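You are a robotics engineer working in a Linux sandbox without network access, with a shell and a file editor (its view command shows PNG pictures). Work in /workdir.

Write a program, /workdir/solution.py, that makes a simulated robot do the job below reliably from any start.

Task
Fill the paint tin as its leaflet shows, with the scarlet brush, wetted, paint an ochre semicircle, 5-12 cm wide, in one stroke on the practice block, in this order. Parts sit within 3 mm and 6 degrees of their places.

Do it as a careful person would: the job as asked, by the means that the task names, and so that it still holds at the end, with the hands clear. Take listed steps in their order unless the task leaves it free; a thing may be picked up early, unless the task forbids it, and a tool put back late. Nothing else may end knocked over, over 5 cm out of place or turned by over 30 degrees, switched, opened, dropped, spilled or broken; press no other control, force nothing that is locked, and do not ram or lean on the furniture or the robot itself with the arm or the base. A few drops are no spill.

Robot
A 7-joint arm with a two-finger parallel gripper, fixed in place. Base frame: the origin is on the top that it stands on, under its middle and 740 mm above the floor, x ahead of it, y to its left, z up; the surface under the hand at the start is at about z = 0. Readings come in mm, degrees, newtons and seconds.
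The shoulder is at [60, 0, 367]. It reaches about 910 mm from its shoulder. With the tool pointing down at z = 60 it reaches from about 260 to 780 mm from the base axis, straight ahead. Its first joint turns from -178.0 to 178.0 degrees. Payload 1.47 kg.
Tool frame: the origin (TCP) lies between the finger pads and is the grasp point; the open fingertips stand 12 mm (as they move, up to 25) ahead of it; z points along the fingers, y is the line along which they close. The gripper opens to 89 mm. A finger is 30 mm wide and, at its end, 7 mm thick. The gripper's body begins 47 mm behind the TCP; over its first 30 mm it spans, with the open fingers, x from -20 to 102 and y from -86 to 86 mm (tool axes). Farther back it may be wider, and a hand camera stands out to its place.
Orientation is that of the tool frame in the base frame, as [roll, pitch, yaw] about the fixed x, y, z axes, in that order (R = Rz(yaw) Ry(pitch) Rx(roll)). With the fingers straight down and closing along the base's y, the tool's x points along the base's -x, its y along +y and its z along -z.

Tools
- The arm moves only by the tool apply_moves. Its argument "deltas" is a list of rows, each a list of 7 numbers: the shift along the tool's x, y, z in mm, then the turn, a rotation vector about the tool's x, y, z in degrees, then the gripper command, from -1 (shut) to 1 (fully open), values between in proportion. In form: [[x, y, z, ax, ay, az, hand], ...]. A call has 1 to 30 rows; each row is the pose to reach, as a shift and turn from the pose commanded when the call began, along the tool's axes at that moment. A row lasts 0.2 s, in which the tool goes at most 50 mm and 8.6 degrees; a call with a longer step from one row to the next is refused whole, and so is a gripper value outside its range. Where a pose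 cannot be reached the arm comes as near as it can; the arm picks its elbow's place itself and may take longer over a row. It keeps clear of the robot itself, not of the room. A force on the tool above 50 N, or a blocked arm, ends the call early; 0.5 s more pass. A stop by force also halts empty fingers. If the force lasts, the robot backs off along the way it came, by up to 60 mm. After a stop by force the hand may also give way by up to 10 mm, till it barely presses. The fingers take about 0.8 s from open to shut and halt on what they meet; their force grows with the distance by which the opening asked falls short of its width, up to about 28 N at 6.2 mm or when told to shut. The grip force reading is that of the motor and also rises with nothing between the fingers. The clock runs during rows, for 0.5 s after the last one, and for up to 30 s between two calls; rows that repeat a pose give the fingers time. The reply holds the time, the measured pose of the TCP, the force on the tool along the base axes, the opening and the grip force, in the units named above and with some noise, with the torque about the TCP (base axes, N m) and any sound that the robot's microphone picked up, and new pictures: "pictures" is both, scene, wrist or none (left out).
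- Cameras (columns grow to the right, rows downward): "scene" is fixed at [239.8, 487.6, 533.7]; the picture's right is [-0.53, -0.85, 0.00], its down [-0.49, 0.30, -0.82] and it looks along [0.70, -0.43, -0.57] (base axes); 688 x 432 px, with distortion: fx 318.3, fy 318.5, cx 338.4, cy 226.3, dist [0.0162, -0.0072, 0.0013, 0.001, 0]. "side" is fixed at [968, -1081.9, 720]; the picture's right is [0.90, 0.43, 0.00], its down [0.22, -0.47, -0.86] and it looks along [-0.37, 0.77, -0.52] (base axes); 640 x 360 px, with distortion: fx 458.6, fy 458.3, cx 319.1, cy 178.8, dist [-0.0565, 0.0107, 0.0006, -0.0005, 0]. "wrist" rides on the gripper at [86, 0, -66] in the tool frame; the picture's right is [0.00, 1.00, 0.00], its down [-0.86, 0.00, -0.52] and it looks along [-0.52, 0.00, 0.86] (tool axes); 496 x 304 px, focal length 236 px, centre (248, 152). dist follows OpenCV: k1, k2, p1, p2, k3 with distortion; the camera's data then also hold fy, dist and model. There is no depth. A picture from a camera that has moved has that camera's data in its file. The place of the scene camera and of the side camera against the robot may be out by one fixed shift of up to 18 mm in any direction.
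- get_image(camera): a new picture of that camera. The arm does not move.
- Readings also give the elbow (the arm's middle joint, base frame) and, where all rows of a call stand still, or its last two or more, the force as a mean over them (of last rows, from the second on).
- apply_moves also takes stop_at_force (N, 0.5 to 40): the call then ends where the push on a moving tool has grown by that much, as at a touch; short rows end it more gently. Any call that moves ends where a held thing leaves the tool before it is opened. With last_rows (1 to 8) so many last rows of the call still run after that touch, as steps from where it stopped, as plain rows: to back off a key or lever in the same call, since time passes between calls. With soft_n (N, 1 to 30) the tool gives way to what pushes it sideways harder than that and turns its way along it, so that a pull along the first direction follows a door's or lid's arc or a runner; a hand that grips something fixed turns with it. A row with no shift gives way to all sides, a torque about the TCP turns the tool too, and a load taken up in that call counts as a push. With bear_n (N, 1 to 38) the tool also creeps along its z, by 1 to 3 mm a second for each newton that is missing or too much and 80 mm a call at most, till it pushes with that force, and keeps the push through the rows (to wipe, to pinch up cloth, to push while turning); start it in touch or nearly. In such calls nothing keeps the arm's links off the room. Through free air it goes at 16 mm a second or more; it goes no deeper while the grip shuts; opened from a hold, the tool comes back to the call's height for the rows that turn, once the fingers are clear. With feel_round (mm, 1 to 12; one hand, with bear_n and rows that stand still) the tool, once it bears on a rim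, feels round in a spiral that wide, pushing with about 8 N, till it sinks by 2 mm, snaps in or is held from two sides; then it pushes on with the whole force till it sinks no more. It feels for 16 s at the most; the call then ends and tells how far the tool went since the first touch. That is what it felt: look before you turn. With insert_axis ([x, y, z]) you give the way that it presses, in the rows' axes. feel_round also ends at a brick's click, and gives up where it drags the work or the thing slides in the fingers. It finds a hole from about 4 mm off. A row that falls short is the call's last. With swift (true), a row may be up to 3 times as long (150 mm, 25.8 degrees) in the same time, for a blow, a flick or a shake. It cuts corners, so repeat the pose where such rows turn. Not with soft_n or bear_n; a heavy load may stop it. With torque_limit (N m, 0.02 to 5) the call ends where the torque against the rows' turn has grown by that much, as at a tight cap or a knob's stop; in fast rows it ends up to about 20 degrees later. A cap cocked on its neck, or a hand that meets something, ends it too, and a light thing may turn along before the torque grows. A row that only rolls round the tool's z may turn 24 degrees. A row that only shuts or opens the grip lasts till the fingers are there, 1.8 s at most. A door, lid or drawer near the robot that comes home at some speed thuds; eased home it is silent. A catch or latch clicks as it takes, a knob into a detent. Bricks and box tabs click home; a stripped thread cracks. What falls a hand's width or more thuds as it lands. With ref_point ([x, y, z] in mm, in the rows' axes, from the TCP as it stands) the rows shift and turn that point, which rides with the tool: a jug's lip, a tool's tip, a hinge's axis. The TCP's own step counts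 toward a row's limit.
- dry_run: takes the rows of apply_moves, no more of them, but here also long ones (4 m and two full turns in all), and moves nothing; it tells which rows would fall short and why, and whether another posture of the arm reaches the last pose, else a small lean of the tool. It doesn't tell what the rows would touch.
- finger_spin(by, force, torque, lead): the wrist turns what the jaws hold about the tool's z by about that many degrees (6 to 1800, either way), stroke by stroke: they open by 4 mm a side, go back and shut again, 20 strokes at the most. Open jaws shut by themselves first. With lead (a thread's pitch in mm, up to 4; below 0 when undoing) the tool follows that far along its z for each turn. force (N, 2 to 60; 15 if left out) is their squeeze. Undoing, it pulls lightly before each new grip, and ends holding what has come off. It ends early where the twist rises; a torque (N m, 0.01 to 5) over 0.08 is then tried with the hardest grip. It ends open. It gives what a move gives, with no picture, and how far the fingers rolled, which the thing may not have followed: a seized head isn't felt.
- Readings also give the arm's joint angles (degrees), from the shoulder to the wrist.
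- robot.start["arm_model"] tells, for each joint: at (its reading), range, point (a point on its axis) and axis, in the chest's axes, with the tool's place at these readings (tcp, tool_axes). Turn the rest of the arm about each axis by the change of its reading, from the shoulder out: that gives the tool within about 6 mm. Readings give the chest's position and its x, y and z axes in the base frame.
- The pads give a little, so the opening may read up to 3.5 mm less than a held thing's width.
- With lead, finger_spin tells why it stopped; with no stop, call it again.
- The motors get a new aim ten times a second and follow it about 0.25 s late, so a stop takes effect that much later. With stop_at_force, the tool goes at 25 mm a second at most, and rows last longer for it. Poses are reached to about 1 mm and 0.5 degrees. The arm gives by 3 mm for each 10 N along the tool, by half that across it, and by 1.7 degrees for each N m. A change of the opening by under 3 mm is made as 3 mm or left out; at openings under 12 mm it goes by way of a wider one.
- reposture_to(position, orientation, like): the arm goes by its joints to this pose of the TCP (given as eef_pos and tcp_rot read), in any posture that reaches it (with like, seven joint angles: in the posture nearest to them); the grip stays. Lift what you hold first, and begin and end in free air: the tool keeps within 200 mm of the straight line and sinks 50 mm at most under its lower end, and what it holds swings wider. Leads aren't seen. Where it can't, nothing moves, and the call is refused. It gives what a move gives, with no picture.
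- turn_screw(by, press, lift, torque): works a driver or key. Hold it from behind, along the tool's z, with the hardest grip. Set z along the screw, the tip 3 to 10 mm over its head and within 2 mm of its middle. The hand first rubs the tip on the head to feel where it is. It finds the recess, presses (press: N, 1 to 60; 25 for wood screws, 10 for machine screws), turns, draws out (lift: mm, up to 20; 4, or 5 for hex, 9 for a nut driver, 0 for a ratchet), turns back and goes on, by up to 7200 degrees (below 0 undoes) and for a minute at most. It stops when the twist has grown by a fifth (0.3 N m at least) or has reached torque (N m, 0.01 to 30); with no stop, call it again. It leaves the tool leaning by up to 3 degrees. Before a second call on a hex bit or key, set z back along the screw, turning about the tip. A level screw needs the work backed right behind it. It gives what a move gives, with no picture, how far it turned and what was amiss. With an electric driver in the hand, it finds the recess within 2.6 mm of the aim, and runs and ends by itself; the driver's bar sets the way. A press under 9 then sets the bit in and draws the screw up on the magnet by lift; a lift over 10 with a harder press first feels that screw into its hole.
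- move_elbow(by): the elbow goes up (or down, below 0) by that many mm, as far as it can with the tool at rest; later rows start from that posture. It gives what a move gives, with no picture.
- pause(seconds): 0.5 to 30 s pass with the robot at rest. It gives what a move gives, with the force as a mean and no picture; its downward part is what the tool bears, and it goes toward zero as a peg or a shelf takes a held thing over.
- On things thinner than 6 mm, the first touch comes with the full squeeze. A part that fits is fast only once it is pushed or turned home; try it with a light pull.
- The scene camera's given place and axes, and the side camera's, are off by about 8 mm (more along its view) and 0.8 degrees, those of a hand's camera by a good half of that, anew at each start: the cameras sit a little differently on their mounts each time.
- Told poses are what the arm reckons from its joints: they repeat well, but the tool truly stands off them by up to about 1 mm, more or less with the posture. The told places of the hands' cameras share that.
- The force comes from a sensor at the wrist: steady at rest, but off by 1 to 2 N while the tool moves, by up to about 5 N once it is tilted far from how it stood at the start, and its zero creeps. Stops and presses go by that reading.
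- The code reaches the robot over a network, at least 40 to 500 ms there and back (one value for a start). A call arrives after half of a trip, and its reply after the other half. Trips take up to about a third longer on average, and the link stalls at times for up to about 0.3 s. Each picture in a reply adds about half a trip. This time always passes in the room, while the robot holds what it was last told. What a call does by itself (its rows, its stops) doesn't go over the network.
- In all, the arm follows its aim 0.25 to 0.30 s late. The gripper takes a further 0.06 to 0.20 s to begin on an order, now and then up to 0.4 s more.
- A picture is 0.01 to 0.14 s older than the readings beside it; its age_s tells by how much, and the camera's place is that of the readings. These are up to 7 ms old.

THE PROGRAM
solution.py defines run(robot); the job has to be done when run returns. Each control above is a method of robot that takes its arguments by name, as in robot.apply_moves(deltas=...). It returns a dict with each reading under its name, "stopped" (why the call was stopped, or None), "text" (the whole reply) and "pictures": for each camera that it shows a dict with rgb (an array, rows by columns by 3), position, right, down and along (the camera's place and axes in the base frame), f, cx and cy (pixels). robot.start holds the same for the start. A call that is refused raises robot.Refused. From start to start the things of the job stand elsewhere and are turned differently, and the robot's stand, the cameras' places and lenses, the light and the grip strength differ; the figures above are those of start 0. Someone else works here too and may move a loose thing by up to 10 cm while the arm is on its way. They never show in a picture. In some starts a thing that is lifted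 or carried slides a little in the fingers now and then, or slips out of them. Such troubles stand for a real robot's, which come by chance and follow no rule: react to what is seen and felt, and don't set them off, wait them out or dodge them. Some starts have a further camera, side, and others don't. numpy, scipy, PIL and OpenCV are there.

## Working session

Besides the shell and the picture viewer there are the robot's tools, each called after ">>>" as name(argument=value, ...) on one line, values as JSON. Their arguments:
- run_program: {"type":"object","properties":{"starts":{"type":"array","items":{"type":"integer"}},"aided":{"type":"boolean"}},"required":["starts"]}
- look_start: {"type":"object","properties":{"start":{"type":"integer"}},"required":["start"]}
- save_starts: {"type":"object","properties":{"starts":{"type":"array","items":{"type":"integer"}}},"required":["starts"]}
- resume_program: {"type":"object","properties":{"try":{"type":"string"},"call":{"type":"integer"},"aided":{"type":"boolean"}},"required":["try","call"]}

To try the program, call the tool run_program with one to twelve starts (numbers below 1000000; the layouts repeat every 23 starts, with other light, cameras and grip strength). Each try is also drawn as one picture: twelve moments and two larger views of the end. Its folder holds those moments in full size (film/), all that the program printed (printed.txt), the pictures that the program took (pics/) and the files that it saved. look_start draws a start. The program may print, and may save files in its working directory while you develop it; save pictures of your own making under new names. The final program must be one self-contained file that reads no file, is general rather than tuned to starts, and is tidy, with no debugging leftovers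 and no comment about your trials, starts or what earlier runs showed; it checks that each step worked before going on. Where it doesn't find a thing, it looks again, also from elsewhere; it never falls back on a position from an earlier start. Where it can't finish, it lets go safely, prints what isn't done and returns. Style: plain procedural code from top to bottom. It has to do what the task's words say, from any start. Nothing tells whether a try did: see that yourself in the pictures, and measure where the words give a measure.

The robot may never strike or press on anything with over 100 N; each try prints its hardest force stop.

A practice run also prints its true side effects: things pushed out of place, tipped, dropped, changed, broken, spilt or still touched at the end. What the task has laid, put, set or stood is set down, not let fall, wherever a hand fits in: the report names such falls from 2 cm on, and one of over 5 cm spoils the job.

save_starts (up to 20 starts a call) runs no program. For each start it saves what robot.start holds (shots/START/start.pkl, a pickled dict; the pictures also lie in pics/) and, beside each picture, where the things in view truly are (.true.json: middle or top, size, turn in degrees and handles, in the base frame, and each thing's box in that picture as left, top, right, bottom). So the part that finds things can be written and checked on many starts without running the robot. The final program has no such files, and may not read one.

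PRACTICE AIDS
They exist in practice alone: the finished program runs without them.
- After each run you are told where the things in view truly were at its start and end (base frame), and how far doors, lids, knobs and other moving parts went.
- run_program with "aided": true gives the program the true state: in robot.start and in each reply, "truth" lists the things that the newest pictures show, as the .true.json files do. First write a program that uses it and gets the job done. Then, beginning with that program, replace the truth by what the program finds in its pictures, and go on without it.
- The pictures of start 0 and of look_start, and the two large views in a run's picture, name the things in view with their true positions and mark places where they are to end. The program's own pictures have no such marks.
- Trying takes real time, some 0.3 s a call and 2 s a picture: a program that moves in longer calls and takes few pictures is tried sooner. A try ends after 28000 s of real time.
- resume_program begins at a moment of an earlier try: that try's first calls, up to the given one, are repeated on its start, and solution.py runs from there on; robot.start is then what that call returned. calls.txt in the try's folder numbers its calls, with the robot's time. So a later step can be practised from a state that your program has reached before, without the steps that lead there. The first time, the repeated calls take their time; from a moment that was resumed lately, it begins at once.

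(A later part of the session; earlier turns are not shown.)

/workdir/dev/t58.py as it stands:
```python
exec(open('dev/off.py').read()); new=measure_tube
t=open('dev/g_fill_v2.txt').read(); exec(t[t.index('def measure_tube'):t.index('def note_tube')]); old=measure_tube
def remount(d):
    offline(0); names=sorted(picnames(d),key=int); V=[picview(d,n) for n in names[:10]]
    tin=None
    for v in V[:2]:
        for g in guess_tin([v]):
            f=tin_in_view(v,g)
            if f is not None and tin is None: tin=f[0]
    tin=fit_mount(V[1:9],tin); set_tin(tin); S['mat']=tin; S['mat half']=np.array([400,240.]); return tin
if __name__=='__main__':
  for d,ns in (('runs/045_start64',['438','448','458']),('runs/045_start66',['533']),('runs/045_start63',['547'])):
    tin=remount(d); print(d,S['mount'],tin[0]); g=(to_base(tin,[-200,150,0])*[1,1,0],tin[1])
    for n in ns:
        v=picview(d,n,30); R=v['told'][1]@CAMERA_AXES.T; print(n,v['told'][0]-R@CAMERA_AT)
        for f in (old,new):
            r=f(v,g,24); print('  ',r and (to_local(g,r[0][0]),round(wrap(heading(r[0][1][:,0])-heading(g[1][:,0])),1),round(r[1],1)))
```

View /workdir/v/a.png

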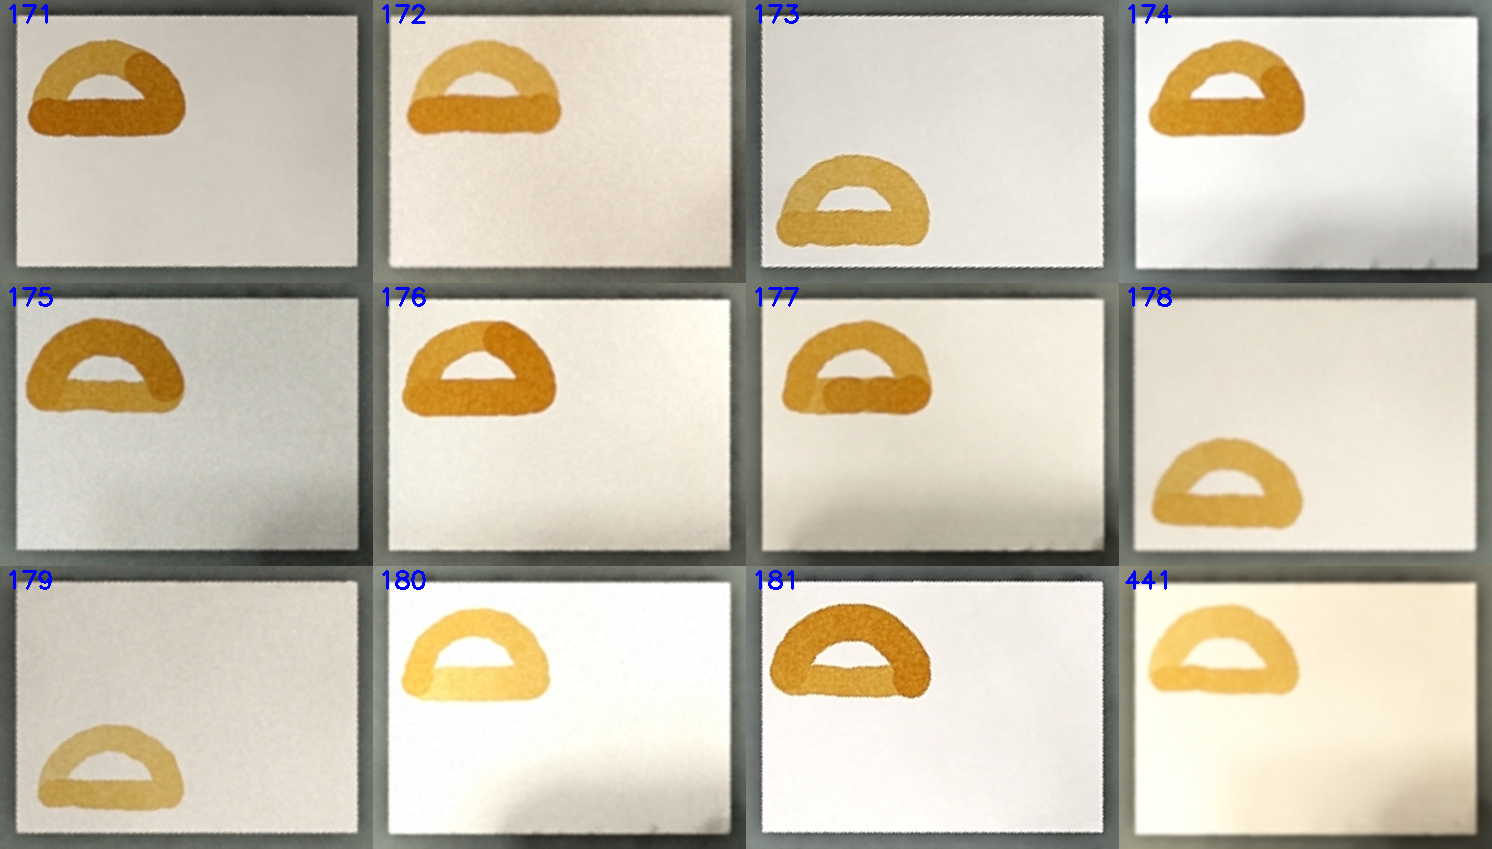

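View /workdir/v/b.png

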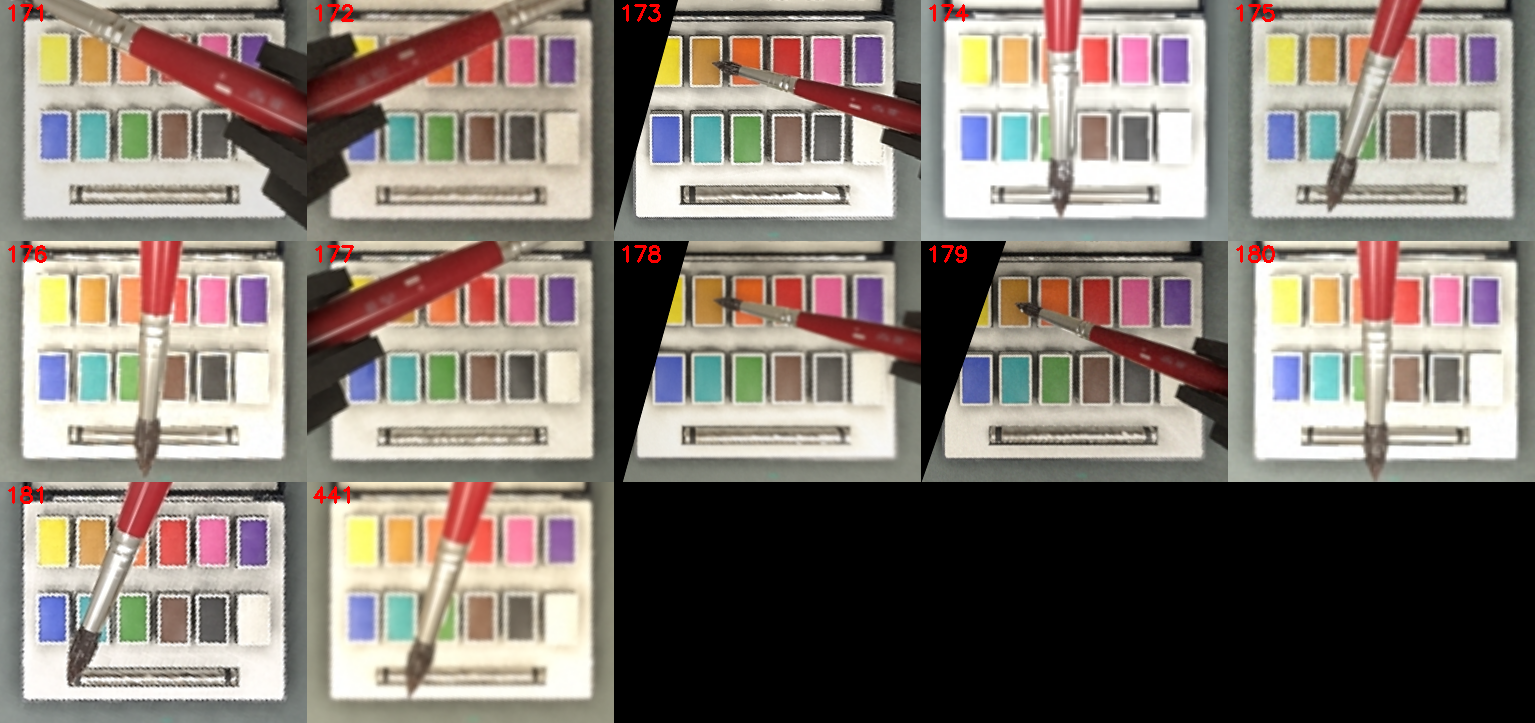

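```bash
cd /workdir && cmp solution.py dev/sol_v11.py && echo same && wc -l solution.py && grep -nE "open\(|truth|pickle|imwrite|\.save\(|np\.load|trial|start [0-9]" solution.py | head; python3 -m pyflakes solution.py 2>&1 | head; cat dev/review.py | head -60
```

```text
same
2306 solution.py
python3.13: No module named pyflakes
import os
src=open('dev/t58.py').read(); exec(src[:src.index("if __name__")])
blocks,tins=[],[]
dirs=sorted((d for r in sys.argv[1:] for d in glob.glob(f'runs/{r}*' if '_' in r else f'runs/{r}_start*')),key=lambda d:int(d.split('start')[1]))
for d in dirs:
    n=d.split('start')[1]; names=sorted(picnames(d),key=int)
    if 'Not done' in open(d+'/printed.txt').read(): print(n,'not done'); continue
    tin=remount(d); S['figures']={}
    guess=(to_base(tin,[205,-10,0])*[1,1,0],tin[1])
    for nm in names[::-1][1:8]:
        v=picview(d,nm); blk=locate_thing('block',[v],guess,60)
        if blk is not None and seen_at(v,level_grid(blk,-BLOCK,BLOCK,PAPER_TOP,4))[1].mean()>0.9: break
    blk=(blk[0],blk[1]@about_z(180*(blk[1][:,0]@tin[1][:,0]<0)))
    im=seen_at(v,level_grid(blk,-BLOCK-8,BLOCK+8,PAPER_TOP,0.5))[0][::-1].copy()
    w=(im[...,0]-im[...,2])/(im.sum(axis=2)+30); inner=np.zeros(w.shape,bool); inner[18:-18,18:-18]=True
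    m=((w>np.median(w)+0.07)&(im[...,0]>100)&inner).astype('u1'); k,lab,st,_=cv2.connectedComponentsWithStats(cv2.morphologyEx(m,cv2.MORPH_OPEN,np.ones((9,9),'u1')))
    print(n,'figures (w x h mm):',[(float(s[2]/2),float(s[3]/2)) for s in st[1:] if s[4]>1000],'rgb',np.median(im[lab==1+st[1:,4].argmax()],axis=0).round())
    cv2.putText(im,n,(5,22),0,0.8,(0,0,255),2); blocks.append(im)
    g=level_grid(tin,(-92,-72),(92,72),25,0.6); best=(-1,None)
    for nm in names[::-1][2:12]:
        v=picview(d,nm,10); c,vis=seen_at(v,g)
        q=vis.mean()+unit(v['pose'][0]-tin[0])[2]-np.linalg.norm(v['pose'][0]-tin[0])/1500
        if q>best[0]: best=(q,c)
    c=best[1][::-1].copy(); cv2.putText(c,n,(5,20),0,0.7,(255,0,0),2); tins.append(c)
tile(blocks,4,'a'); tile(tins,5,'b')
```

>>> run_program(starts=[182,183,184,185,186,187,188,189,190,191,192,193])

```text
start 182: the program ran to its end; ended at 1565 s after 649 calls; force stops 0; side effects: none; picture: runs/104_start182/film.png
truly, at the start (base frame, mm): studio paint tin middle [230.0, 310.0, 17.0], turned -90.0 degrees; lemon yellow whole pan middle [249.0, 518.0, 18.0], turned -103.0 degrees; yellow ochre whole pan middle [131.0, 233.0, 12.0], turned -79.0 degrees; orange whole pan middle [340.0, 492.0, 18.0], turned 121.0 degrees; cadmium red whole pan middle [325.0, 565.0, 18.0], turned -176.0 degrees; rose whole pan middle [254.0, 453.0, 18.0], turned 120.0 degrees; violet whole pan middle [162.0, 677.0, 18.0], turned -66.0 degrees; cobalt blue whole pan middle [441.0, 547.0, 18.0], turned -140.0 degrees; turquoise whole pan middle [82.0, 637.0, 6.0], turned 51.0 degrees; sap green whole pan middle [125.0, 350.0, 6.0], turned 108.0 degrees; burnt umber whole pan middle [204.0, 466.0, 18.0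], turned 97.0 degrees; lamp black whole pan middle [131.0, 552.0, 6.0], turned 18.0 degrees; chinese white whole pan middle [443.0, 326.0, 18.0], turned -95.0 degrees; travel brush tube middle [380.0, 510.0, 24.0], turned -90.0 degrees; scarlet brush middle [320.0, 35.0, 27.0], turned 90.0 degrees; practice block middle [220.0, 105.0, 16.0], turned -90.0 degrees
truly, at the end (base frame, mm): studio paint tin middle [284.0, 318.0, 17.0], turned -94.0 degrees; lemon yellow whole pan middle [324.0, 376.0, 22.0], turned -94.0 degrees; yellow ochre whole pan middle [322.0, 352.0, 22.0], turned -94.0 degrees; orange whole pan middle [320.0, 327.0, 22.0], turned -94.0 degrees; cadmium red whole pan middle [319.0, 304.0, 22.0], turned -94.0 degrees; rose whole pan middle [317.0, 280.0, 22.0], turned 86.0 degrees; violet whole pan middle [315.0, 256.0, 22.0], turned -94.0 degrees; cobalt blue whole pan middle [278.0, 378.0, 22.0], turned -94.0 degrees; turquoise whole pan middle [276.0, 355.0, 22.0], turned 86.0 degrees; sap green whole pan middle [274.0, 331.0, 22.0], turned -94.0 degrees; burnt umber whole pan middle [273.0, 307.0, 22.0], turned -94.0 degrees; lamp black whole pan middle [271.0, 283.0, 22.0], turned -94.0 degrees; chinese white whole pan middle [270.0, 260.0, 22.0], turned -94.0 degrees; travel brush tube middle [238.0, 322.0, 20.0], turned -94.0 degrees; scarlet brush middle [319.0, 34.0, 27.0], turned 91.0 degrees; practice block middle [220.0, 105.0, 16.0], turned -90.0 degrees
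Trying again: the arm stopped on its way (the held thing left the tool; the commanded pose is now the measured one)
Trying again: the pan did not show as it was
Trying again: no way to grip the pan
Trying again: no way to grip the pan
Trying again: no blank place on the block can be painted on
Trying again: no blank place on the block can be painted on
Trying again: no blank place on the block can be painted on
Trying again: no blank place on the block can be painted on
Trying again: no blank place on the block can be painted on
Not done: the semicircle, putting the brush back

start 183: the program ran to its end; ended at 1388 s after 713 calls; force stops 0; side effects: none; picture: runs/104_start183/film.png
truly, at the start (base frame, mm): studio paint tin middle [490.0, 230.0, 17.0], turned 0.0 degrees; lemon yellow whole pan middle [270.0, 127.0, 6.0], turned 171.0 degrees; yellow ochre whole pan middle [269.0, -20.0, 6.0], turned 55.0 degrees; orange whole pan middle [465.0, 478.0, 6.0], turned -96.0 degrees; cadmium red whole pan middle [118.0, 281.0, 18.0], turned 85.0 degrees; rose whole pan middle [423.0, 123.0, 10.0], turned -51.0 degrees; violet whole pan middle [330.0, 237.0, 18.0], turned -93.0 degrees; cobalt blue whole pan middle [208.0, 376.0, 18.0], turned 177.0 degrees; turquoise whole pan middle [165.0, 243.0, 18.0], turned -118.0 degrees; sap green whole pan middle [308.0, 178.0, 18.0], turned 72.0 degrees; burnt umber whole pan middle [197.0, 191.0, 18.0], turned -49.0 degrees; lamp black whole pan middle [174.0, 121.0, 10.0], turned -91.0 degrees; chinese white whole pan middle [280.0, 297.0, 18.0], turned -117.0 degrees; travel brush tube middle [290.0, 380.0, 24.0], turned 0.0 degrees; scarlet brush middle [765.0, 320.0, 27.0], turned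 180.0 degrees; practice block middle [695.0, 220.0, 16.0], turned 0.0 degrees
truly, at the end (base frame, mm): studio paint tin middle [490.0, 230.0, 17.0], turned 0.0 degrees; lemon yellow whole pan middle [430.0, 267.0, 22.0], turned -180.0 degrees; yellow ochre whole pan middle [455.0, 267.0, 22.0], turned 180.0 degrees; orange whole pan middle [478.0, 267.0, 22.0], turned -180.0 degrees; cadmium red whole pan middle [502.0, 267.0, 22.0], turned 0.0 degrees; rose whole pan middle [526.0, 267.0, 22.0], turned 0.0 degrees; violet whole pan middle [550.0, 267.0, 22.0], turned 180.0 degrees; cobalt blue whole pan middle [431.0, 221.0, 22.0], turned 0.0 degrees; turquoise whole pan middle [454.0, 221.0, 22.0], turned 0.0 degrees; sap green whole pan middle [478.0, 221.0, 22.0], turned 180.0 degrees; burnt umber whole pan middle [502.0, 221.0, 22.0], turned 180.0 degrees; lamp black whole pan middle [526.0, 221.0, 22.0], turned 0.0 degrees; chinese white whole pan middle [549.0, 221.0, 22.0], turned -180.0 degrees; travel brush tube middle [489.0, 184.0, 20.0], turned 0.0 degrees; scarlet brush middle [766.0, 319.0, 27.0], turned 176.0 degrees; practice block middle [695.0, 220.0, 16.0], turned 0.0 degrees
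Trying again: the pan did not show as it was
Trying again: the fingers did not shut on the thing
Trying again: the fingers met something on the way down
Trying again: the fingers met something on the way down
Trying again: no way to grip the pan
Trying again: the arm stopped on its way (the held thing left the tool; the commanded pose is now the measured one)
The tin is filled and the semicircle is painted.

start 184: the program ran to its end; ended at 1011 s after 482 calls; force stops 0; side effects: none; picture: runs/104_start184/film.png
truly, at the start (base frame, mm): studio paint tin middle [501.0, -149.0, 17.0], turned -45.0 degrees; lemon yellow whole pan middle [238.0, 6.0, 18.0], turned -120.0 degrees; yellow ochre whole pan middle [226.0, 84.0, 18.0], turned 141.0 degrees; orange whole pan middle [423.0, 45.0, 18.0], turned -73.0 degrees; cadmium red whole pan middle [348.0, 174.0, 18.0], turned 84.0 degrees; rose whole pan middle [233.0, -52.0, 6.0], turned 75.0 degrees; violet whole pan middle [253.0, -119.0, 6.0], turned -110.0 degrees; cobalt blue whole pan middle [371.0, 127.0, 18.0], turned -123.0 degrees; turquoise whole pan middle [346.0, -29.0, 18.0], turned -84.0 degrees; sap green whole pan middle [408.0, -73.0, 18.0], turned -130.0 degrees; burnt umber whole pan middle [418.0, -207.0, 6.0], turned 23.0 degrees; lamp black whole pan middle [482.0, -267.0, 6.0], turned -143.0 degrees; chinese white whole pan middle [644.0, 14.0, 18.0], turned 107.0 degrees; travel brush tube middle [468.0, 99.0, 24.0], turned -45.0 degrees; scarlet brush middle [759.0, -281.0, 27.0], turned 135.0 degrees; practice block middle [638.0, -302.0, 16.0], turned -45.0 degrees
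truly, at the end (base frame, mm): studio paint tin middle [501.0, -149.0, 17.0], turned -45.0 degrees; lemon yellow whole pan middle [485.0, -81.0, 22.0], turned -45.0 degrees; yellow ochre whole pan middle [502.0, -99.0, 22.0], turned -45.0 degrees; orange whole pan middle [518.0, -115.0, 22.0], turned -45.0 degrees; cadmium red whole pan middle [535.0, -132.0, 22.0], turned -46.0 degrees; rose whole pan middle [552.0, -148.0, 22.0], turned -46.0 degrees; violet whole pan middle [569.0, -166.0, 22.0], turned -45.0 degrees; cobalt blue whole pan middle [453.0, -114.0, 22.0], turned -45.0 degrees; turquoise whole pan middle [469.0, -130.0, 22.0], turned -45.0 degrees; sap green whole pan middle [485.0, -147.0, 22.0], turned -45.0 degrees; burnt umber whole pan middle [503.0, -165.0, 22.0], turned -46.0 degrees; lamp black whole pan middle [520.0, -181.0, 22.0], turned -45.0 degrees; chinese white whole pan middle [536.0, -198.0, 22.0], turned -45.0 degrees; travel brush tube middle [469.0, -182.0, 21.0], turned -45.0 degrees; scarlet brush middle [759.0, -283.0, 27.0], turned 133.0 degrees; practice block middle [638.0, -302.0, 16.0], turned -45.0 degrees
The tin is filled and the semicircle is painted.

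start 185: the program ran to its end; ended at 1226 s after 600 calls; force stops 0; side effects: none; picture: runs/104_start185/film.png
truly, at the start (base frame, mm): studio paint tin middle [490.0, 230.0, 17.0], turned 0.0 degrees; lemon yellow whole pan middle [285.0, 69.0, 6.0], turned 3.0 degrees; yellow ochre whole pan middle [175.0, 28.0, 6.0], turned -94.0 degrees; orange whole pan middle [516.0, 447.0, 18.0], turned -37.0 degrees; cadmium red whole pan middle [254.0, 426.0, 18.0], turned -70.0 degrees; rose whole pan middle [158.0, 193.0, 18.0], turned 166.0 degrees; violet whole pan middle [276.0, 250.0, 18.0], turned -150.0 degrees; cobalt blue whole pan middle [190.0, 420.0, 18.0], turned -53.0 degrees; turquoise whole pan middle [224.0, 256.0, 18.0], turned 140.0 degrees; sap green whole pan middle [363.0, 257.0, 18.0], turned 170.0 degrees; burnt umber whole pan middle [191.0, 138.0, 14.0], turned 6.0 degrees; lamp black whole pan middle [509.0, 129.0, 12.0], turned -28.0 degrees; chinese white whole pan middle [373.0, 408.0, 18.0], turned 90.0 degrees; travel brush tube middle [290.0, 380.0, 24.0], turned 0.0 degrees; scarlet brush middle [765.0, 320.0, 27.0], turned 180.0 degrees; practice block middle [695.0, 220.0, 16.0], turned 0.0 degrees
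truly, at the end (base frame, mm): studio paint tin middle [490.0, 229.0, 17.0], turned 0.0 degrees; lemon yellow whole pan middle [430.0, 265.0, 22.0], turned 180.0 degrees; yellow ochre whole pan middle [454.0, 266.0, 22.0], turned -180.0 degrees; orange whole pan middle [478.0, 265.0, 22.0], turned 180.0 degrees; cadmium red whole pan middle [502.0, 265.0, 22.0], turned -180.0 degrees; rose whole pan middle [525.0, 265.0, 22.0], turned 180.0 degrees; violet whole pan middle [550.0, 265.0, 22.0], turned 180.0 degrees; cobalt blue whole pan middle [430.0, 219.0, 22.0], turned 0.0 degrees; turquoise whole pan middle [454.0, 219.0, 22.0], turned 180.0 degrees; sap green whole pan middle [478.0, 219.0, 22.0], turned -180.0 degrees; burnt umber whole pan middle [502.0, 219.0, 22.0], turned 180.0 degrees; lamp black whole pan middle [526.0, 219.0, 22.0], turned 180.0 degrees; chinese white whole pan middle [550.0, 219.0, 22.0], turned 0.0 degrees; travel brush tube middle [490.0, 184.0, 21.0], turned 0.0 degrees; scarlet brush middle [768.0, 318.0, 27.0], turned -103.0 degrees; practice block middle [695.0, 220.0, 16.0], turned 0.0 degrees
Trying again: the arm stopped on its way (the held thing left the tool; the commanded pose is now the measured one)
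Trying again: the pan did not show as it was
Trying again: the fingers met something on the way down
The tin is filled and the semicircle is painted.

start 186: the program ran to its end; ended at 1052 s after 535 calls; force stops 0; side effects: none; picture: runs/104_start186/film.png
truly, at the start (base frame, mm): studio paint tin middle [490.0, 230.0, 17.0], turned 0.0 degrees; lemon yellow whole pan middle [389.0, 127.0, 6.0], turned 126.0 degrees; yellow ochre whole pan middle [165.0, 206.0, 18.0], turned 116.0 degrees; orange whole pan middle [450.0, 475.0, 13.0], turned -22.0 degrees; cadmium red whole pan middle [193.0, 417.0, 18.0], turned 153.0 degrees; rose whole pan middle [169.0, 153.0, 18.0], turned -171.0 degrees; violet whole pan middle [568.0, 135.0, 13.0], turned 155.0 degrees; cobalt blue whole pan middle [245.0, 424.0, 18.0], turned -46.0 degrees; turquoise whole pan middle [119.0, 257.0, 18.0], turned -43.0 degrees; sap green whole pan middle [236.0, 217.0, 18.0], turned 142.0 degrees; burnt umber whole pan middle [297.0, 122.0, 10.0], turned 122.0 degrees; lamp black whole pan middle [235.0, 134.0, 13.0], turned 141.0 degrees; chinese white whole pan middle [367.0, 345.0, 18.0], turned -120.0 degrees; travel brush tube middle [290.0, 380.0, 24.0], turned 0.0 degrees; scarlet brush middle [765.0, 320.0, 27.0], turned 180.0 degrees; practice block middle [695.0, 220.0, 16.0], turned 0.0 degrees
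truly, at the end (base frame, mm): studio paint tin middle [490.0, 230.0, 17.0], turned 0.0 degrees; lemon yellow whole pan middle [430.0, 266.0, 22.0], turned 180.0 degrees; yellow ochre whole pan middle [454.0, 266.0, 22.0], turned 0.0 degrees; orange whole pan middle [478.0, 265.0, 22.0], turned 180.0 degrees; cadmium red whole pan middle [502.0, 266.0, 22.0], turned 0.0 degrees; rose whole pan middle [525.0, 266.0, 22.0], turned 180.0 degrees; violet whole pan middle [550.0, 266.0, 22.0], turned 180.0 degrees; cobalt blue whole pan middle [430.0, 220.0, 22.0], turned 180.0 degrees; turquoise whole pan middle [455.0, 220.0, 22.0], turned 0.0 degrees; sap green whole pan middle [478.0, 220.0, 22.0], turned -180.0 degrees; burnt umber whole pan middle [503.0, 220.0, 22.0], turned 0.0 degrees; lamp black whole pan middle [525.0, 220.0, 22.0], turned 0.0 degrees; chinese white whole pan middle [549.0, 220.0, 22.0], turned 180.0 degrees; travel brush tube middle [489.0, 184.0, 21.0], turned 0.0 degrees; scarlet brush middle [768.0, 319.0, 27.0], turned -180.0 degrees; practice block middle [695.0, 220.0, 16.0], turned 0.0 degrees
The tin is filled and the semicircle is painted.

start 187: the program ran to its end; ended at 1011 s after 517 calls; force stops 0; side effects: none; picture: runs/104_start187/film.png
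truly, at the start (base frame, mm): studio paint tin middle [230.0, 360.0, 17.0], turned -90.0 degrees; lemon yellow whole pan middle [247.0, 553.0, 18.0], turned 79.0 degrees; yellow ochre whole pan middle [129.0, 636.0, 11.0], turned 50.0 degrees; orange whole pan middle [454.0, 579.0, 18.0], turned 126.0 degrees; cadmium red whole pan middle [281.0, 724.0, 18.0], turned -98.0 degrees; rose whole pan middle [63.0, 560.0, 6.0], turned 177.0 degrees; violet whole pan middle [200.0, 514.0, 18.0], turned 165.0 degrees; cobalt blue whole pan middle [331.0, 706.0, 18.0], turned 2.0 degrees; turquoise whole pan middle [222.0, 743.0, 18.0], turned -116.0 degrees; sap green whole pan middle [150.0, 493.0, 18.0], turned -147.0 degrees; burnt umber whole pan middle [200.0, 678.0, 18.0], turned 47.0 degrees; lamp black whole pan middle [127.0, 692.0, 6.0], turned 170.0 degrees; chinese white whole pan middle [469.0, 382.0, 16.0], turned -119.0 degrees; travel brush tube middle [380.0, 560.0, 24.0], turned -90.0 degrees; scarlet brush middle [320.0, 85.0, 27.0], turned 90.0 degrees; practice block middle [220.0, 155.0, 16.0], turned -90.0 degrees
truly, at the end (base frame, mm): studio paint tin middle [230.0, 360.0, 17.0], turned -90.0 degrees; lemon yellow whole pan middle [266.0, 419.0, 22.0], turned 90.0 degrees; yellow ochre whole pan middle [266.0, 396.0, 22.0], turned -90.0 degrees; orange whole pan middle [266.0, 372.0, 22.0], turned 90.0 degrees; cadmium red whole pan middle [266.0, 348.0, 22.0], turned 90.0 degrees; rose whole pan middle [267.0, 324.0, 22.0], turned 90.0 degrees; violet whole pan middle [266.0, 300.0, 22.0], turned 90.0 degrees; cobalt blue whole pan middle [220.0, 419.0, 22.0], turned -90.0 degrees; turquoise whole pan middle [220.0, 395.0, 22.0], turned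 -90.0 degrees; sap green whole pan middle [220.0, 372.0, 22.0], turned 90.0 degrees; burnt umber whole pan middle [220.0, 348.0, 22.0], turned 90.0 degrees; lamp black whole pan middle [220.0, 324.0, 22.0], turned -90.0 degrees; chinese white whole pan middle [221.0, 300.0, 22.0], turned 90.0 degrees; travel brush tube middle [184.0, 359.0, 20.0], turned -89.0 degrees; scarlet brush middle [321.0, 85.0, 27.0], turned 90.0 degrees; practice block middle [220.0, 155.0, 16.0], turned -90.0 degrees
Trying again: the arm stopped on its way (the held thing left the tool; the commanded pose is now the measured one)
Trying again: the thing slipped out of the fingers
The tin is filled and the semicircle is painted.

start 188: the program ran to its end; ended at 1020 s after 499 calls; force stops 0; side effects: none; picture: runs/104_start188/film.png
truly, at the start (base frame, mm): studio paint tin middle [227.0, 415.0, 17.0], turned -91.0 degrees; lemon yellow whole pan middle [150.0, 785.0, 18.0], turned 30.0 degrees; yellow ochre whole pan middle [212.0, 551.0, 18.0], turned 108.0 degrees; orange whole pan middle [431.0, 302.0, 18.0], turned -9.0 degrees; cadmium red whole pan middle [276.0, 562.0, 18.0], turned 91.0 degrees; rose whole pan middle [147.0, 558.0, 18.0], turned 40.0 degrees; violet whole pan middle [253.0, 784.0, 18.0], turned -153.0 degrees; cobalt blue whole pan middle [416.0, 664.0, 18.0], turned 107.0 degrees; turquoise whole pan middle [130.0, 707.0, 10.0], turned 166.0 degrees; sap green whole pan middle [244.0, 687.0, 18.0], turned 178.0 degrees; burnt umber whole pan middle [224.0, 600.0, 18.0], turned -64.0 degrees; lamp black whole pan middle [131.0, 502.0, 12.0], turned -51.0 degrees; chinese white whole pan middle [447.0, 559.0, 18.0], turned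 -12.0 degrees; travel brush tube middle [380.0, 613.0, 24.0], turned -91.0 degrees; scarlet brush middle [313.0, 139.0, 27.0], turned 89.0 degrees; practice block middle [214.0, 210.0, 16.0], turned -91.0 degrees
truly, at the end (base frame, mm): studio paint tin middle [227.0, 414.0, 17.0], turned -91.0 degrees; lemon yellow whole pan middle [264.0, 472.0, 22.0], turned 89.0 degrees; yellow ochre whole pan middle [263.0, 449.0, 22.0], turned 89.0 degrees; orange whole pan middle [263.0, 425.0, 22.0], turned 89.0 degrees; cadmium red whole pan middle [263.0, 401.0, 22.0], turned -91.0 degrees; rose whole pan middle [263.0, 378.0, 22.0], turned -91.0 degrees; violet whole pan middle [262.0, 353.0, 22.0], turned -91.0 degrees; cobalt blue whole pan middle [218.0, 473.0, 22.0], turned 89.0 degrees; turquoise whole pan middle [218.0, 450.0, 22.0], turned 89.0 degrees; sap green whole pan middle [217.0, 426.0, 22.0], turned -91.0 degrees; burnt umber whole pan middle [217.0, 403.0, 22.0], turned 89.0 degrees; lamp black whole pan middle [217.0, 379.0, 22.0], turned -91.0 degrees; chinese white whole pan middle [216.0, 354.0, 22.0], turned 89.0 degrees; travel brush tube middle [181.0, 415.0, 20.0], turned -91.0 degrees; scarlet brush middle [313.0, 139.0, 27.0], turned 89.0 degrees; practice block middle [214.0, 210.0, 16.0], turned -91.0 degrees
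Trying again: the pan did not show as it was
The tin is filled and the semicircle is painted.

start 189: the program ran to its end; ended at 1023 s after 534 calls; force stops 0; side effects: none; picture: runs/104_start189/film.png
truly, at the start (base frame, mm): studio paint tin middle [230.0, 360.0, 17.0], turned -90.0 degrees; lemon yellow whole pan middle [251.0, 739.0, 18.0], turned 38.0 degrees; yellow ochre whole pan middle [154.0, 731.0, 18.0], turned 0.0 degrees; orange whole pan middle [469.0, 553.0, 16.0], turned -110.0 degrees; cadmium red whole pan middle [377.0, 730.0, 18.0], turned -1.0 degrees; rose whole pan middle [242.0, 632.0, 18.0], turned -14.0 degrees; violet whole pan middle [259.0, 516.0, 18.0], turned -14.0 degrees; cobalt blue whole pan middle [330.0, 724.0, 18.0], turned 67.0 degrees; turquoise whole pan middle [131.0, 684.0, 6.0], turned 175.0 degrees; sap green whole pan middle [129.0, 611.0, 12.0], turned 66.0 degrees; burnt umber whole pan middle [104.0, 542.0, 6.0], turned -125.0 degrees; lamp black whole pan middle [135.0, 415.0, 13.0], turned -83.0 degrees; chinese white whole pan middle [405.0, 475.0, 18.0], turned -86.0 degrees; travel brush tube middle [380.0, 560.0, 24.0], turned -90.0 degrees; scarlet brush middle [320.0, 85.0, 27.0], turned 90.0 degrees; practice block middle [220.0, 155.0, 16.0], turned -90.0 degrees
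truly, at the end (base frame, mm): studio paint tin middle [230.0, 360.0, 17.0], turned -90.0 degrees; lemon yellow whole pan middle [266.0, 420.0, 22.0], turned -90.0 degrees; yellow ochre whole pan middle [265.0, 396.0, 22.0], turned -90.0 degrees; orange whole pan middle [266.0, 372.0, 22.0], turned -90.0 degrees; cadmium red whole pan middle [266.0, 348.0, 22.0], turned -90.0 degrees; rose whole pan middle [266.0, 324.0, 22.0], turned -90.0 degrees; violet whole pan middle [266.0, 300.0, 22.0], turned -90.0 degrees; cobalt blue whole pan middle [220.0, 420.0, 22.0], turned 90.0 degrees; turquoise whole pan middle [220.0, 396.0, 22.0], turned -90.0 degrees; sap green whole pan middle [220.0, 372.0, 22.0], turned -90.0 degrees; burnt umber whole pan middle [220.0, 348.0, 22.0], turned 90.0 degrees; lamp black whole pan middle [220.0, 324.0, 22.0], turned -90.0 degrees; chinese white whole pan middle [219.0, 300.0, 22.0], turned -90.0 degrees; travel brush tube middle [184.0, 359.0, 21.0], turned -90.0 degrees; scarlet brush middle [319.0, 86.0, 27.0], turned 90.0 degrees; practice block middle [220.0, 155.0, 16.0], turned -90.0 degrees
Trying again: the pan did not show as it was
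The tin is filled and the semicircle is painted.

start 190: the program ran to its end; ended at 803 s after 435 calls; force stops 0; side effects: none; picture: runs/104_start190/film.png
truly, at the start (base frame, mm): studio paint tin middle [429.0, 81.0, 17.0], turned -134.0 degrees; lemon yellow whole pan middle [584.0, 229.0, 18.0], turned 117.0 degrees; yellow ochre whole pan middle [404.0, 208.0, 10.0], turned -54.0 degrees; orange whole pan middle [667.0, 13.0, 18.0], turned -162.0 degrees; cadmium red whole pan middle [766.0, 237.0, 18.0], turned 23.0 degrees; rose whole pan middle [565.0, 276.0, 18.0], turned 74.0 degrees; violet whole pan middle [391.0, 416.0, 6.0], turned -81.0 degrees; cobalt blue whole pan middle [762.0, 127.0, 18.0], turned 119.0 degrees; turquoise whole pan middle [460.0, 274.0, 6.0], turned -47.0 degrees; sap green whole pan middle [522.0, 191.0, 18.0], turned -131.0 degrees; burnt umber whole pan middle [642.0, 351.0, 18.0], turned 94.0 degrees; lamp black whole pan middle [585.0, 323.0, 18.0], turned 103.0 degrees; chinese white whole pan middle [645.0, 138.0, 18.0], turned 146.0 degrees; travel brush tube middle [677.0, 120.0, 24.0], turned -134.0 degrees; scarlet brush middle [303.0, -179.0, 27.0], turned 46.0 degrees; practice block middle [280.0, -59.0, 16.0], turned -134.0 degrees
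truly, at the end (base frame, mm): studio paint tin middle [429.0, 81.0, 17.0], turned -134.0 degrees; lemon yellow whole pan middle [496.0, 99.0, 22.0], turned 46.0 degrees; yellow ochre whole pan middle [480.0, 81.0, 22.0], turned -135.0 degrees; orange whole pan middle [464.0, 64.0, 22.0], turned -134.0 degrees; cadmium red whole pan middle [446.0, 48.0, 22.0], turned -134.0 degrees; rose whole pan middle [430.0, 30.0, 22.0], turned 46.0 degrees; violet whole pan middle [414.0, 13.0, 22.0], turned -133.0 degrees; cobalt blue whole pan middle [463.0, 131.0, 22.0], turned 46.0 degrees; turquoise whole pan middle [446.0, 114.0, 22.0], turned -134.0 degrees; sap green whole pan middle [430.0, 97.0, 22.0], turned -134.0 degrees; burnt umber whole pan middle [413.0, 79.0, 22.0], turned -134.0 degrees; lamp black whole pan middle [397.0, 62.0, 22.0], turned 46.0 degrees; chinese white whole pan middle [380.0, 45.0, 22.0], turned 46.0 degrees; travel brush tube middle [396.0, 112.0, 20.0], turned -134.0 degrees; scarlet brush middle [304.0, -179.0, 27.0], turned 133.0 degrees; practice block middle [280.0, -59.0, 16.0], turned -134.0 degrees
The tin is filled and the semicircle is painted.

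start 191: the program ran to its end; ended at 967 s after 509 calls; force stops 0; side effects: none; picture: runs/104_start191/film.png
truly, at the start (base frame, mm): studio paint tin middle [490.0, 230.0, 17.0], turned 0.0 degrees; lemon yellow whole pan middle [270.0, 94.0, 6.0], turned 146.0 degrees; yellow ochre whole pan middle [231.0, 245.0, 18.0], turned -6.0 degrees; orange whole pan middle [550.0, 456.0, 18.0], turned 172.0 degrees; cadmium red whole pan middle [99.0, 302.0, 18.0], turned -133.0 degrees; rose whole pan middle [130.0, 235.0, 18.0], turned -179.0 degrees; violet whole pan middle [328.0, 232.0, 18.0], turned -49.0 degrees; cobalt blue whole pan middle [124.0, 383.0, 18.0], turned 116.0 degrees; turquoise whole pan middle [208.0, 159.0, 18.0], turned -116.0 degrees; sap green whole pan middle [394.0, 128.0, 6.0], turned -166.0 degrees; burnt umber whole pan middle [181.0, 6.0, 6.0], turned 122.0 degrees; lamp black whole pan middle [346.0, 129.0, 6.0], turned -112.0 degrees; chinese white whole pan middle [278.0, 474.0, 13.0], turned 1.0 degrees; travel brush tube middle [290.0, 380.0, 24.0], turned 0.0 degrees; scarlet brush middle [765.0, 320.0, 27.0], turned 180.0 degrees; practice block middle [695.0, 220.0, 16.0], turned 0.0 degrees
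truly, at the end (base frame, mm): studio paint tin middle [490.0, 230.0, 17.0], turned 0.0 degrees; lemon yellow whole pan middle [430.0, 266.0, 22.0], turned 180.0 degrees; yellow ochre whole pan middle [455.0, 266.0, 22.0], turned 0.0 degrees; orange whole pan middle [478.0, 266.0, 22.0], turned -180.0 degrees; cadmium red whole pan middle [502.0, 266.0, 22.0], turned 0.0 degrees; rose whole pan middle [525.0, 266.0, 22.0], turned 0.0 degrees; violet whole pan middle [550.0, 266.0, 22.0], turned 0.0 degrees; cobalt blue whole pan middle [431.0, 220.0, 22.0], turned -180.0 degrees; turquoise whole pan middle [454.0, 220.0, 22.0], turned 180.0 degrees; sap green whole pan middle [477.0, 220.0, 22.0], turned 0.0 degrees; burnt umber whole pan middle [501.0, 220.0, 22.0], turned 0.0 degrees; lamp black whole pan middle [525.0, 220.0, 22.0], turned 180.0 degrees; chinese white whole pan middle [550.0, 220.0, 22.0], turned -180.0 degrees; travel brush tube middle [490.0, 184.0, 21.0], turned 0.0 degrees; scarlet brush middle [766.0, 320.0, 27.0], turned 180.0 degrees; practice block middle [695.0, 220.0, 16.0], turned 0.0 degrees
The tin is filled and the semicircle is painted.

start 192: the program ran to its end; ended at 940 s after 461 calls; force stops 0; side effects: none; picture: runs/104_start192/film.png
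truly, at the start (base frame, mm): studio paint tin middle [423.0, 85.0, 17.0], turned -136.0 degrees; lemon yellow whole pan middle [437.0, 427.0, 6.0], turned 162.0 degrees; yellow ochre whole pan middle [674.0, 398.0, 18.0], turned 101.0 degrees; orange whole pan middle [648.0, 163.0, 18.0], turned 66.0 degrees; cadmium red whole pan middle [753.0, 227.0, 18.0], turned 7.0 degrees; rose whole pan middle [427.0, 368.0, 6.0], turned 51.0 degrees; violet whole pan middle [225.0, 142.0, 6.0], turned 143.0 degrees; cobalt blue whole pan middle [677.0, 250.0, 18.0], turned 151.0 degrees; turquoise whole pan middle [643.0, 350.0, 18.0], turned -146.0 degrees; sap green whole pan middle [414.0, 218.0, 6.0], turned 54.0 degrees; burnt umber whole pan middle [494.0, 468.0, 6.0], turned -148.0 degrees; lamp black whole pan middle [712.0, 347.0, 18.0], turned -98.0 degrees; chinese white whole pan middle [515.0, -120.0, 18.0], turned 88.0 degrees; travel brush tube middle [671.0, 116.0, 24.0], turned -136.0 degrees; scarlet brush middle [288.0, -171.0, 27.0], turned 44.0 degrees; practice block middle [269.0, -51.0, 16.0], turned -136.0 degrees
truly, at the end (base frame, mm): studio paint tin middle [423.0, 85.0, 17.0], turned -136.0 degrees; lemon yellow whole pan middle [491.0, 101.0, 22.0], turned 44.0 degrees; yellow ochre whole pan middle [474.0, 84.0, 22.0], turned -136.0 degrees; orange whole pan middle [456.0, 67.0, 22.0], turned 45.0 degrees; cadmium red whole pan middle [440.0, 51.0, 22.0], turned -136.0 degrees; rose whole pan middle [423.0, 35.0, 22.0], turned -136.0 degrees; violet whole pan middle [405.0, 18.0, 22.0], turned 45.0 degrees; cobalt blue whole pan middle [458.0, 133.0, 22.0], turned -136.0 degrees; turquoise whole pan middle [441.0, 116.0, 22.0],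 turned -136.0 degrees; sap green whole pan middle [425.0, 101.0, 22.0], turned 44.0 degrees; burnt umber whole pan middle [407.0, 84.0, 22.0], turned 44.0 degrees; lamp black whole pan middle [390.0, 68.0, 22.0], turned 44.0 degrees; chinese white whole pan middle [373.0, 50.0, 22.0], turned 44.0 degrees; travel brush tube middle [392.0, 118.0, 21.0], turned -136.0 degrees; scarlet brush middle [290.0, -169.0, 27.0], turned -36.0 degrees; practice block middle [269.0, -51.0, 16.0], turned -136.0 degrees
Trying again: the pan did not show as it was
The tin is filled and the semicircle is painted.

start 193: the program ran to its end; ended at 816 s after 435 calls; force stops 0; side effects: none; picture: runs/104_start193/film.png
truly, at the start (base frame, mm): studio paint tin middle [230.0, 310.0, 17.0], turned -90.0 degrees; lemon yellow whole pan middle [154.0, 492.0, 18.0], turned -86.0 degrees; yellow ochre whole pan middle [205.0, 689.0, 18.0], turned -49.0 degrees; orange whole pan middle [452.0, 306.0, 18.0], turned -17.0 degrees; cadmium red whole pan middle [343.0, 601.0, 18.0], turned -24.0 degrees; rose whole pan middle [131.0, 641.0, 12.0], turned -126.0 degrees; violet whole pan middle [251.0, 442.0, 18.0], turned -94.0 degrees; cobalt blue whole pan middle [301.0, 680.0, 18.0], turned -172.0 degrees; turquoise whole pan middle [86.0, 504.0, 6.0], turned -45.0 degrees; sap green whole pan middle [219.0, 524.0, 18.0], turned -82.0 degrees; burnt umber whole pan middle [256.0, 672.0, 18.0], turned 4.0 degrees; lamp black whole pan middle [245.0, 608.0, 18.0], turned -112.0 degrees; chinese white whole pan middle [429.0, 519.0, 18.0], turned -16.0 degrees; travel brush tube middle [380.0, 510.0, 24.0], turned -90.0 degrees; scarlet brush middle [320.0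, 35.0, 27.0], turned 90.0 degrees; practice block middle [220.0, 105.0, 16.0], turned -90.0 degrees
truly, at the end (base frame, mm): studio paint tin middle [230.0, 310.0, 17.0], turned -90.0 degrees; lemon yellow whole pan middle [266.0, 369.0, 22.0], turned -90.0 degrees; yellow ochre whole pan middle [266.0, 345.0, 22.0], turned -90.0 degrees; orange whole pan middle [265.0, 321.0, 22.0], turned -90.0 degrees; cadmium red whole pan middle [265.0, 298.0, 22.0], turned 90.0 degrees; rose whole pan middle [265.0, 274.0, 22.0], turned -90.0 degrees; violet whole pan middle [265.0, 251.0, 22.0], turned 90.0 degrees; cobalt blue whole pan middle [220.0, 370.0, 22.0], turned 90.0 degrees; turquoise whole pan middle [220.0, 345.0, 22.0], turned -90.0 degrees; sap green whole pan middle [219.0, 322.0, 22.0], turned -90.0 degrees; burnt umber whole pan middle [220.0, 298.0, 22.0], turned 90.0 degrees; lamp black whole pan middle [219.0, 274.0, 22.0], turned 90.0 degrees; chinese white whole pan middle [220.0, 251.0, 22.0], turned -90.0 degrees; travel brush tube middle [184.0, 310.0, 21.0], turned -90.0 degrees; scarlet brush middle [319.0, 36.0, 27.0], turned 93.0 degrees; practice block middle [220.0, 105.0, 16.0], turned -90.0 degrees
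The tin is filled and the semicircle is painted.
```

```bash
cd /workdir && python3 dev/review.py 104; cat runs/104_start182/printed.txt; ls dev/p; grep -n "no blank place" -r dev/p
```

```text
182 not done
183 figures (w x h mm): [(77.5, 48.0)] rgb [188. 126.  32.]
184 figures (w x h mm): [(74.0, 47.5)] rgb [210. 172.  84.]
185 figures (w x h mm): [(77.0, 46.5)] rgb [204. 153.  60.]
186 figures (w x h mm): [(77.5, 47.0)] rgb [185. 127.  52.]
187 figures (w x h mm): [(76.0, 49.0)] rgb [196. 141.  45.]
188 figures (w x h mm): [(79.5, 47.5)] rgb [211. 146.  38.]
189 figures (w x h mm): [(78.0, 48.5)] rgb [224. 159.  47.]
190 figures (w x h mm): [(78.5, 46.5)] rgb [198. 125.  34.]
191 figures (w x h mm): [(78.0, 47.0)] rgb [208. 135.  31.]
192 figures (w x h mm): [(79.5, 47.0)] rgb [203. 150.  62.]
193 figures (w x h mm): [(75.0, 47.5)] rgb [215. 169.  69.]
Trying again: the arm stopped on its way (the held thing left the tool; the commanded pose is now the measured one)
Trying again: the pan did not show as it was
Trying again: no way to grip the pan
Trying again: no way to grip the pan
Trying again: no blank place on the block can be painted on
Trying again: no blank place on the block can be painted on
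Trying again: no blank place on the block can be painted on
Trying again: no blank place on the block can be painted on
Trying again: no blank place on the block can be painted on
Not done: the semicircle, putting the brush back
a_head.py
b_arm.py
c_cam.py
d_survey.py
e_pan.py
f_find.py
g_fill.py
h_paint.py
y_main.py
z_collect.py
dev/p/h_paint.py:154:    raise Trouble("no blank place on the block can be painted on")
```

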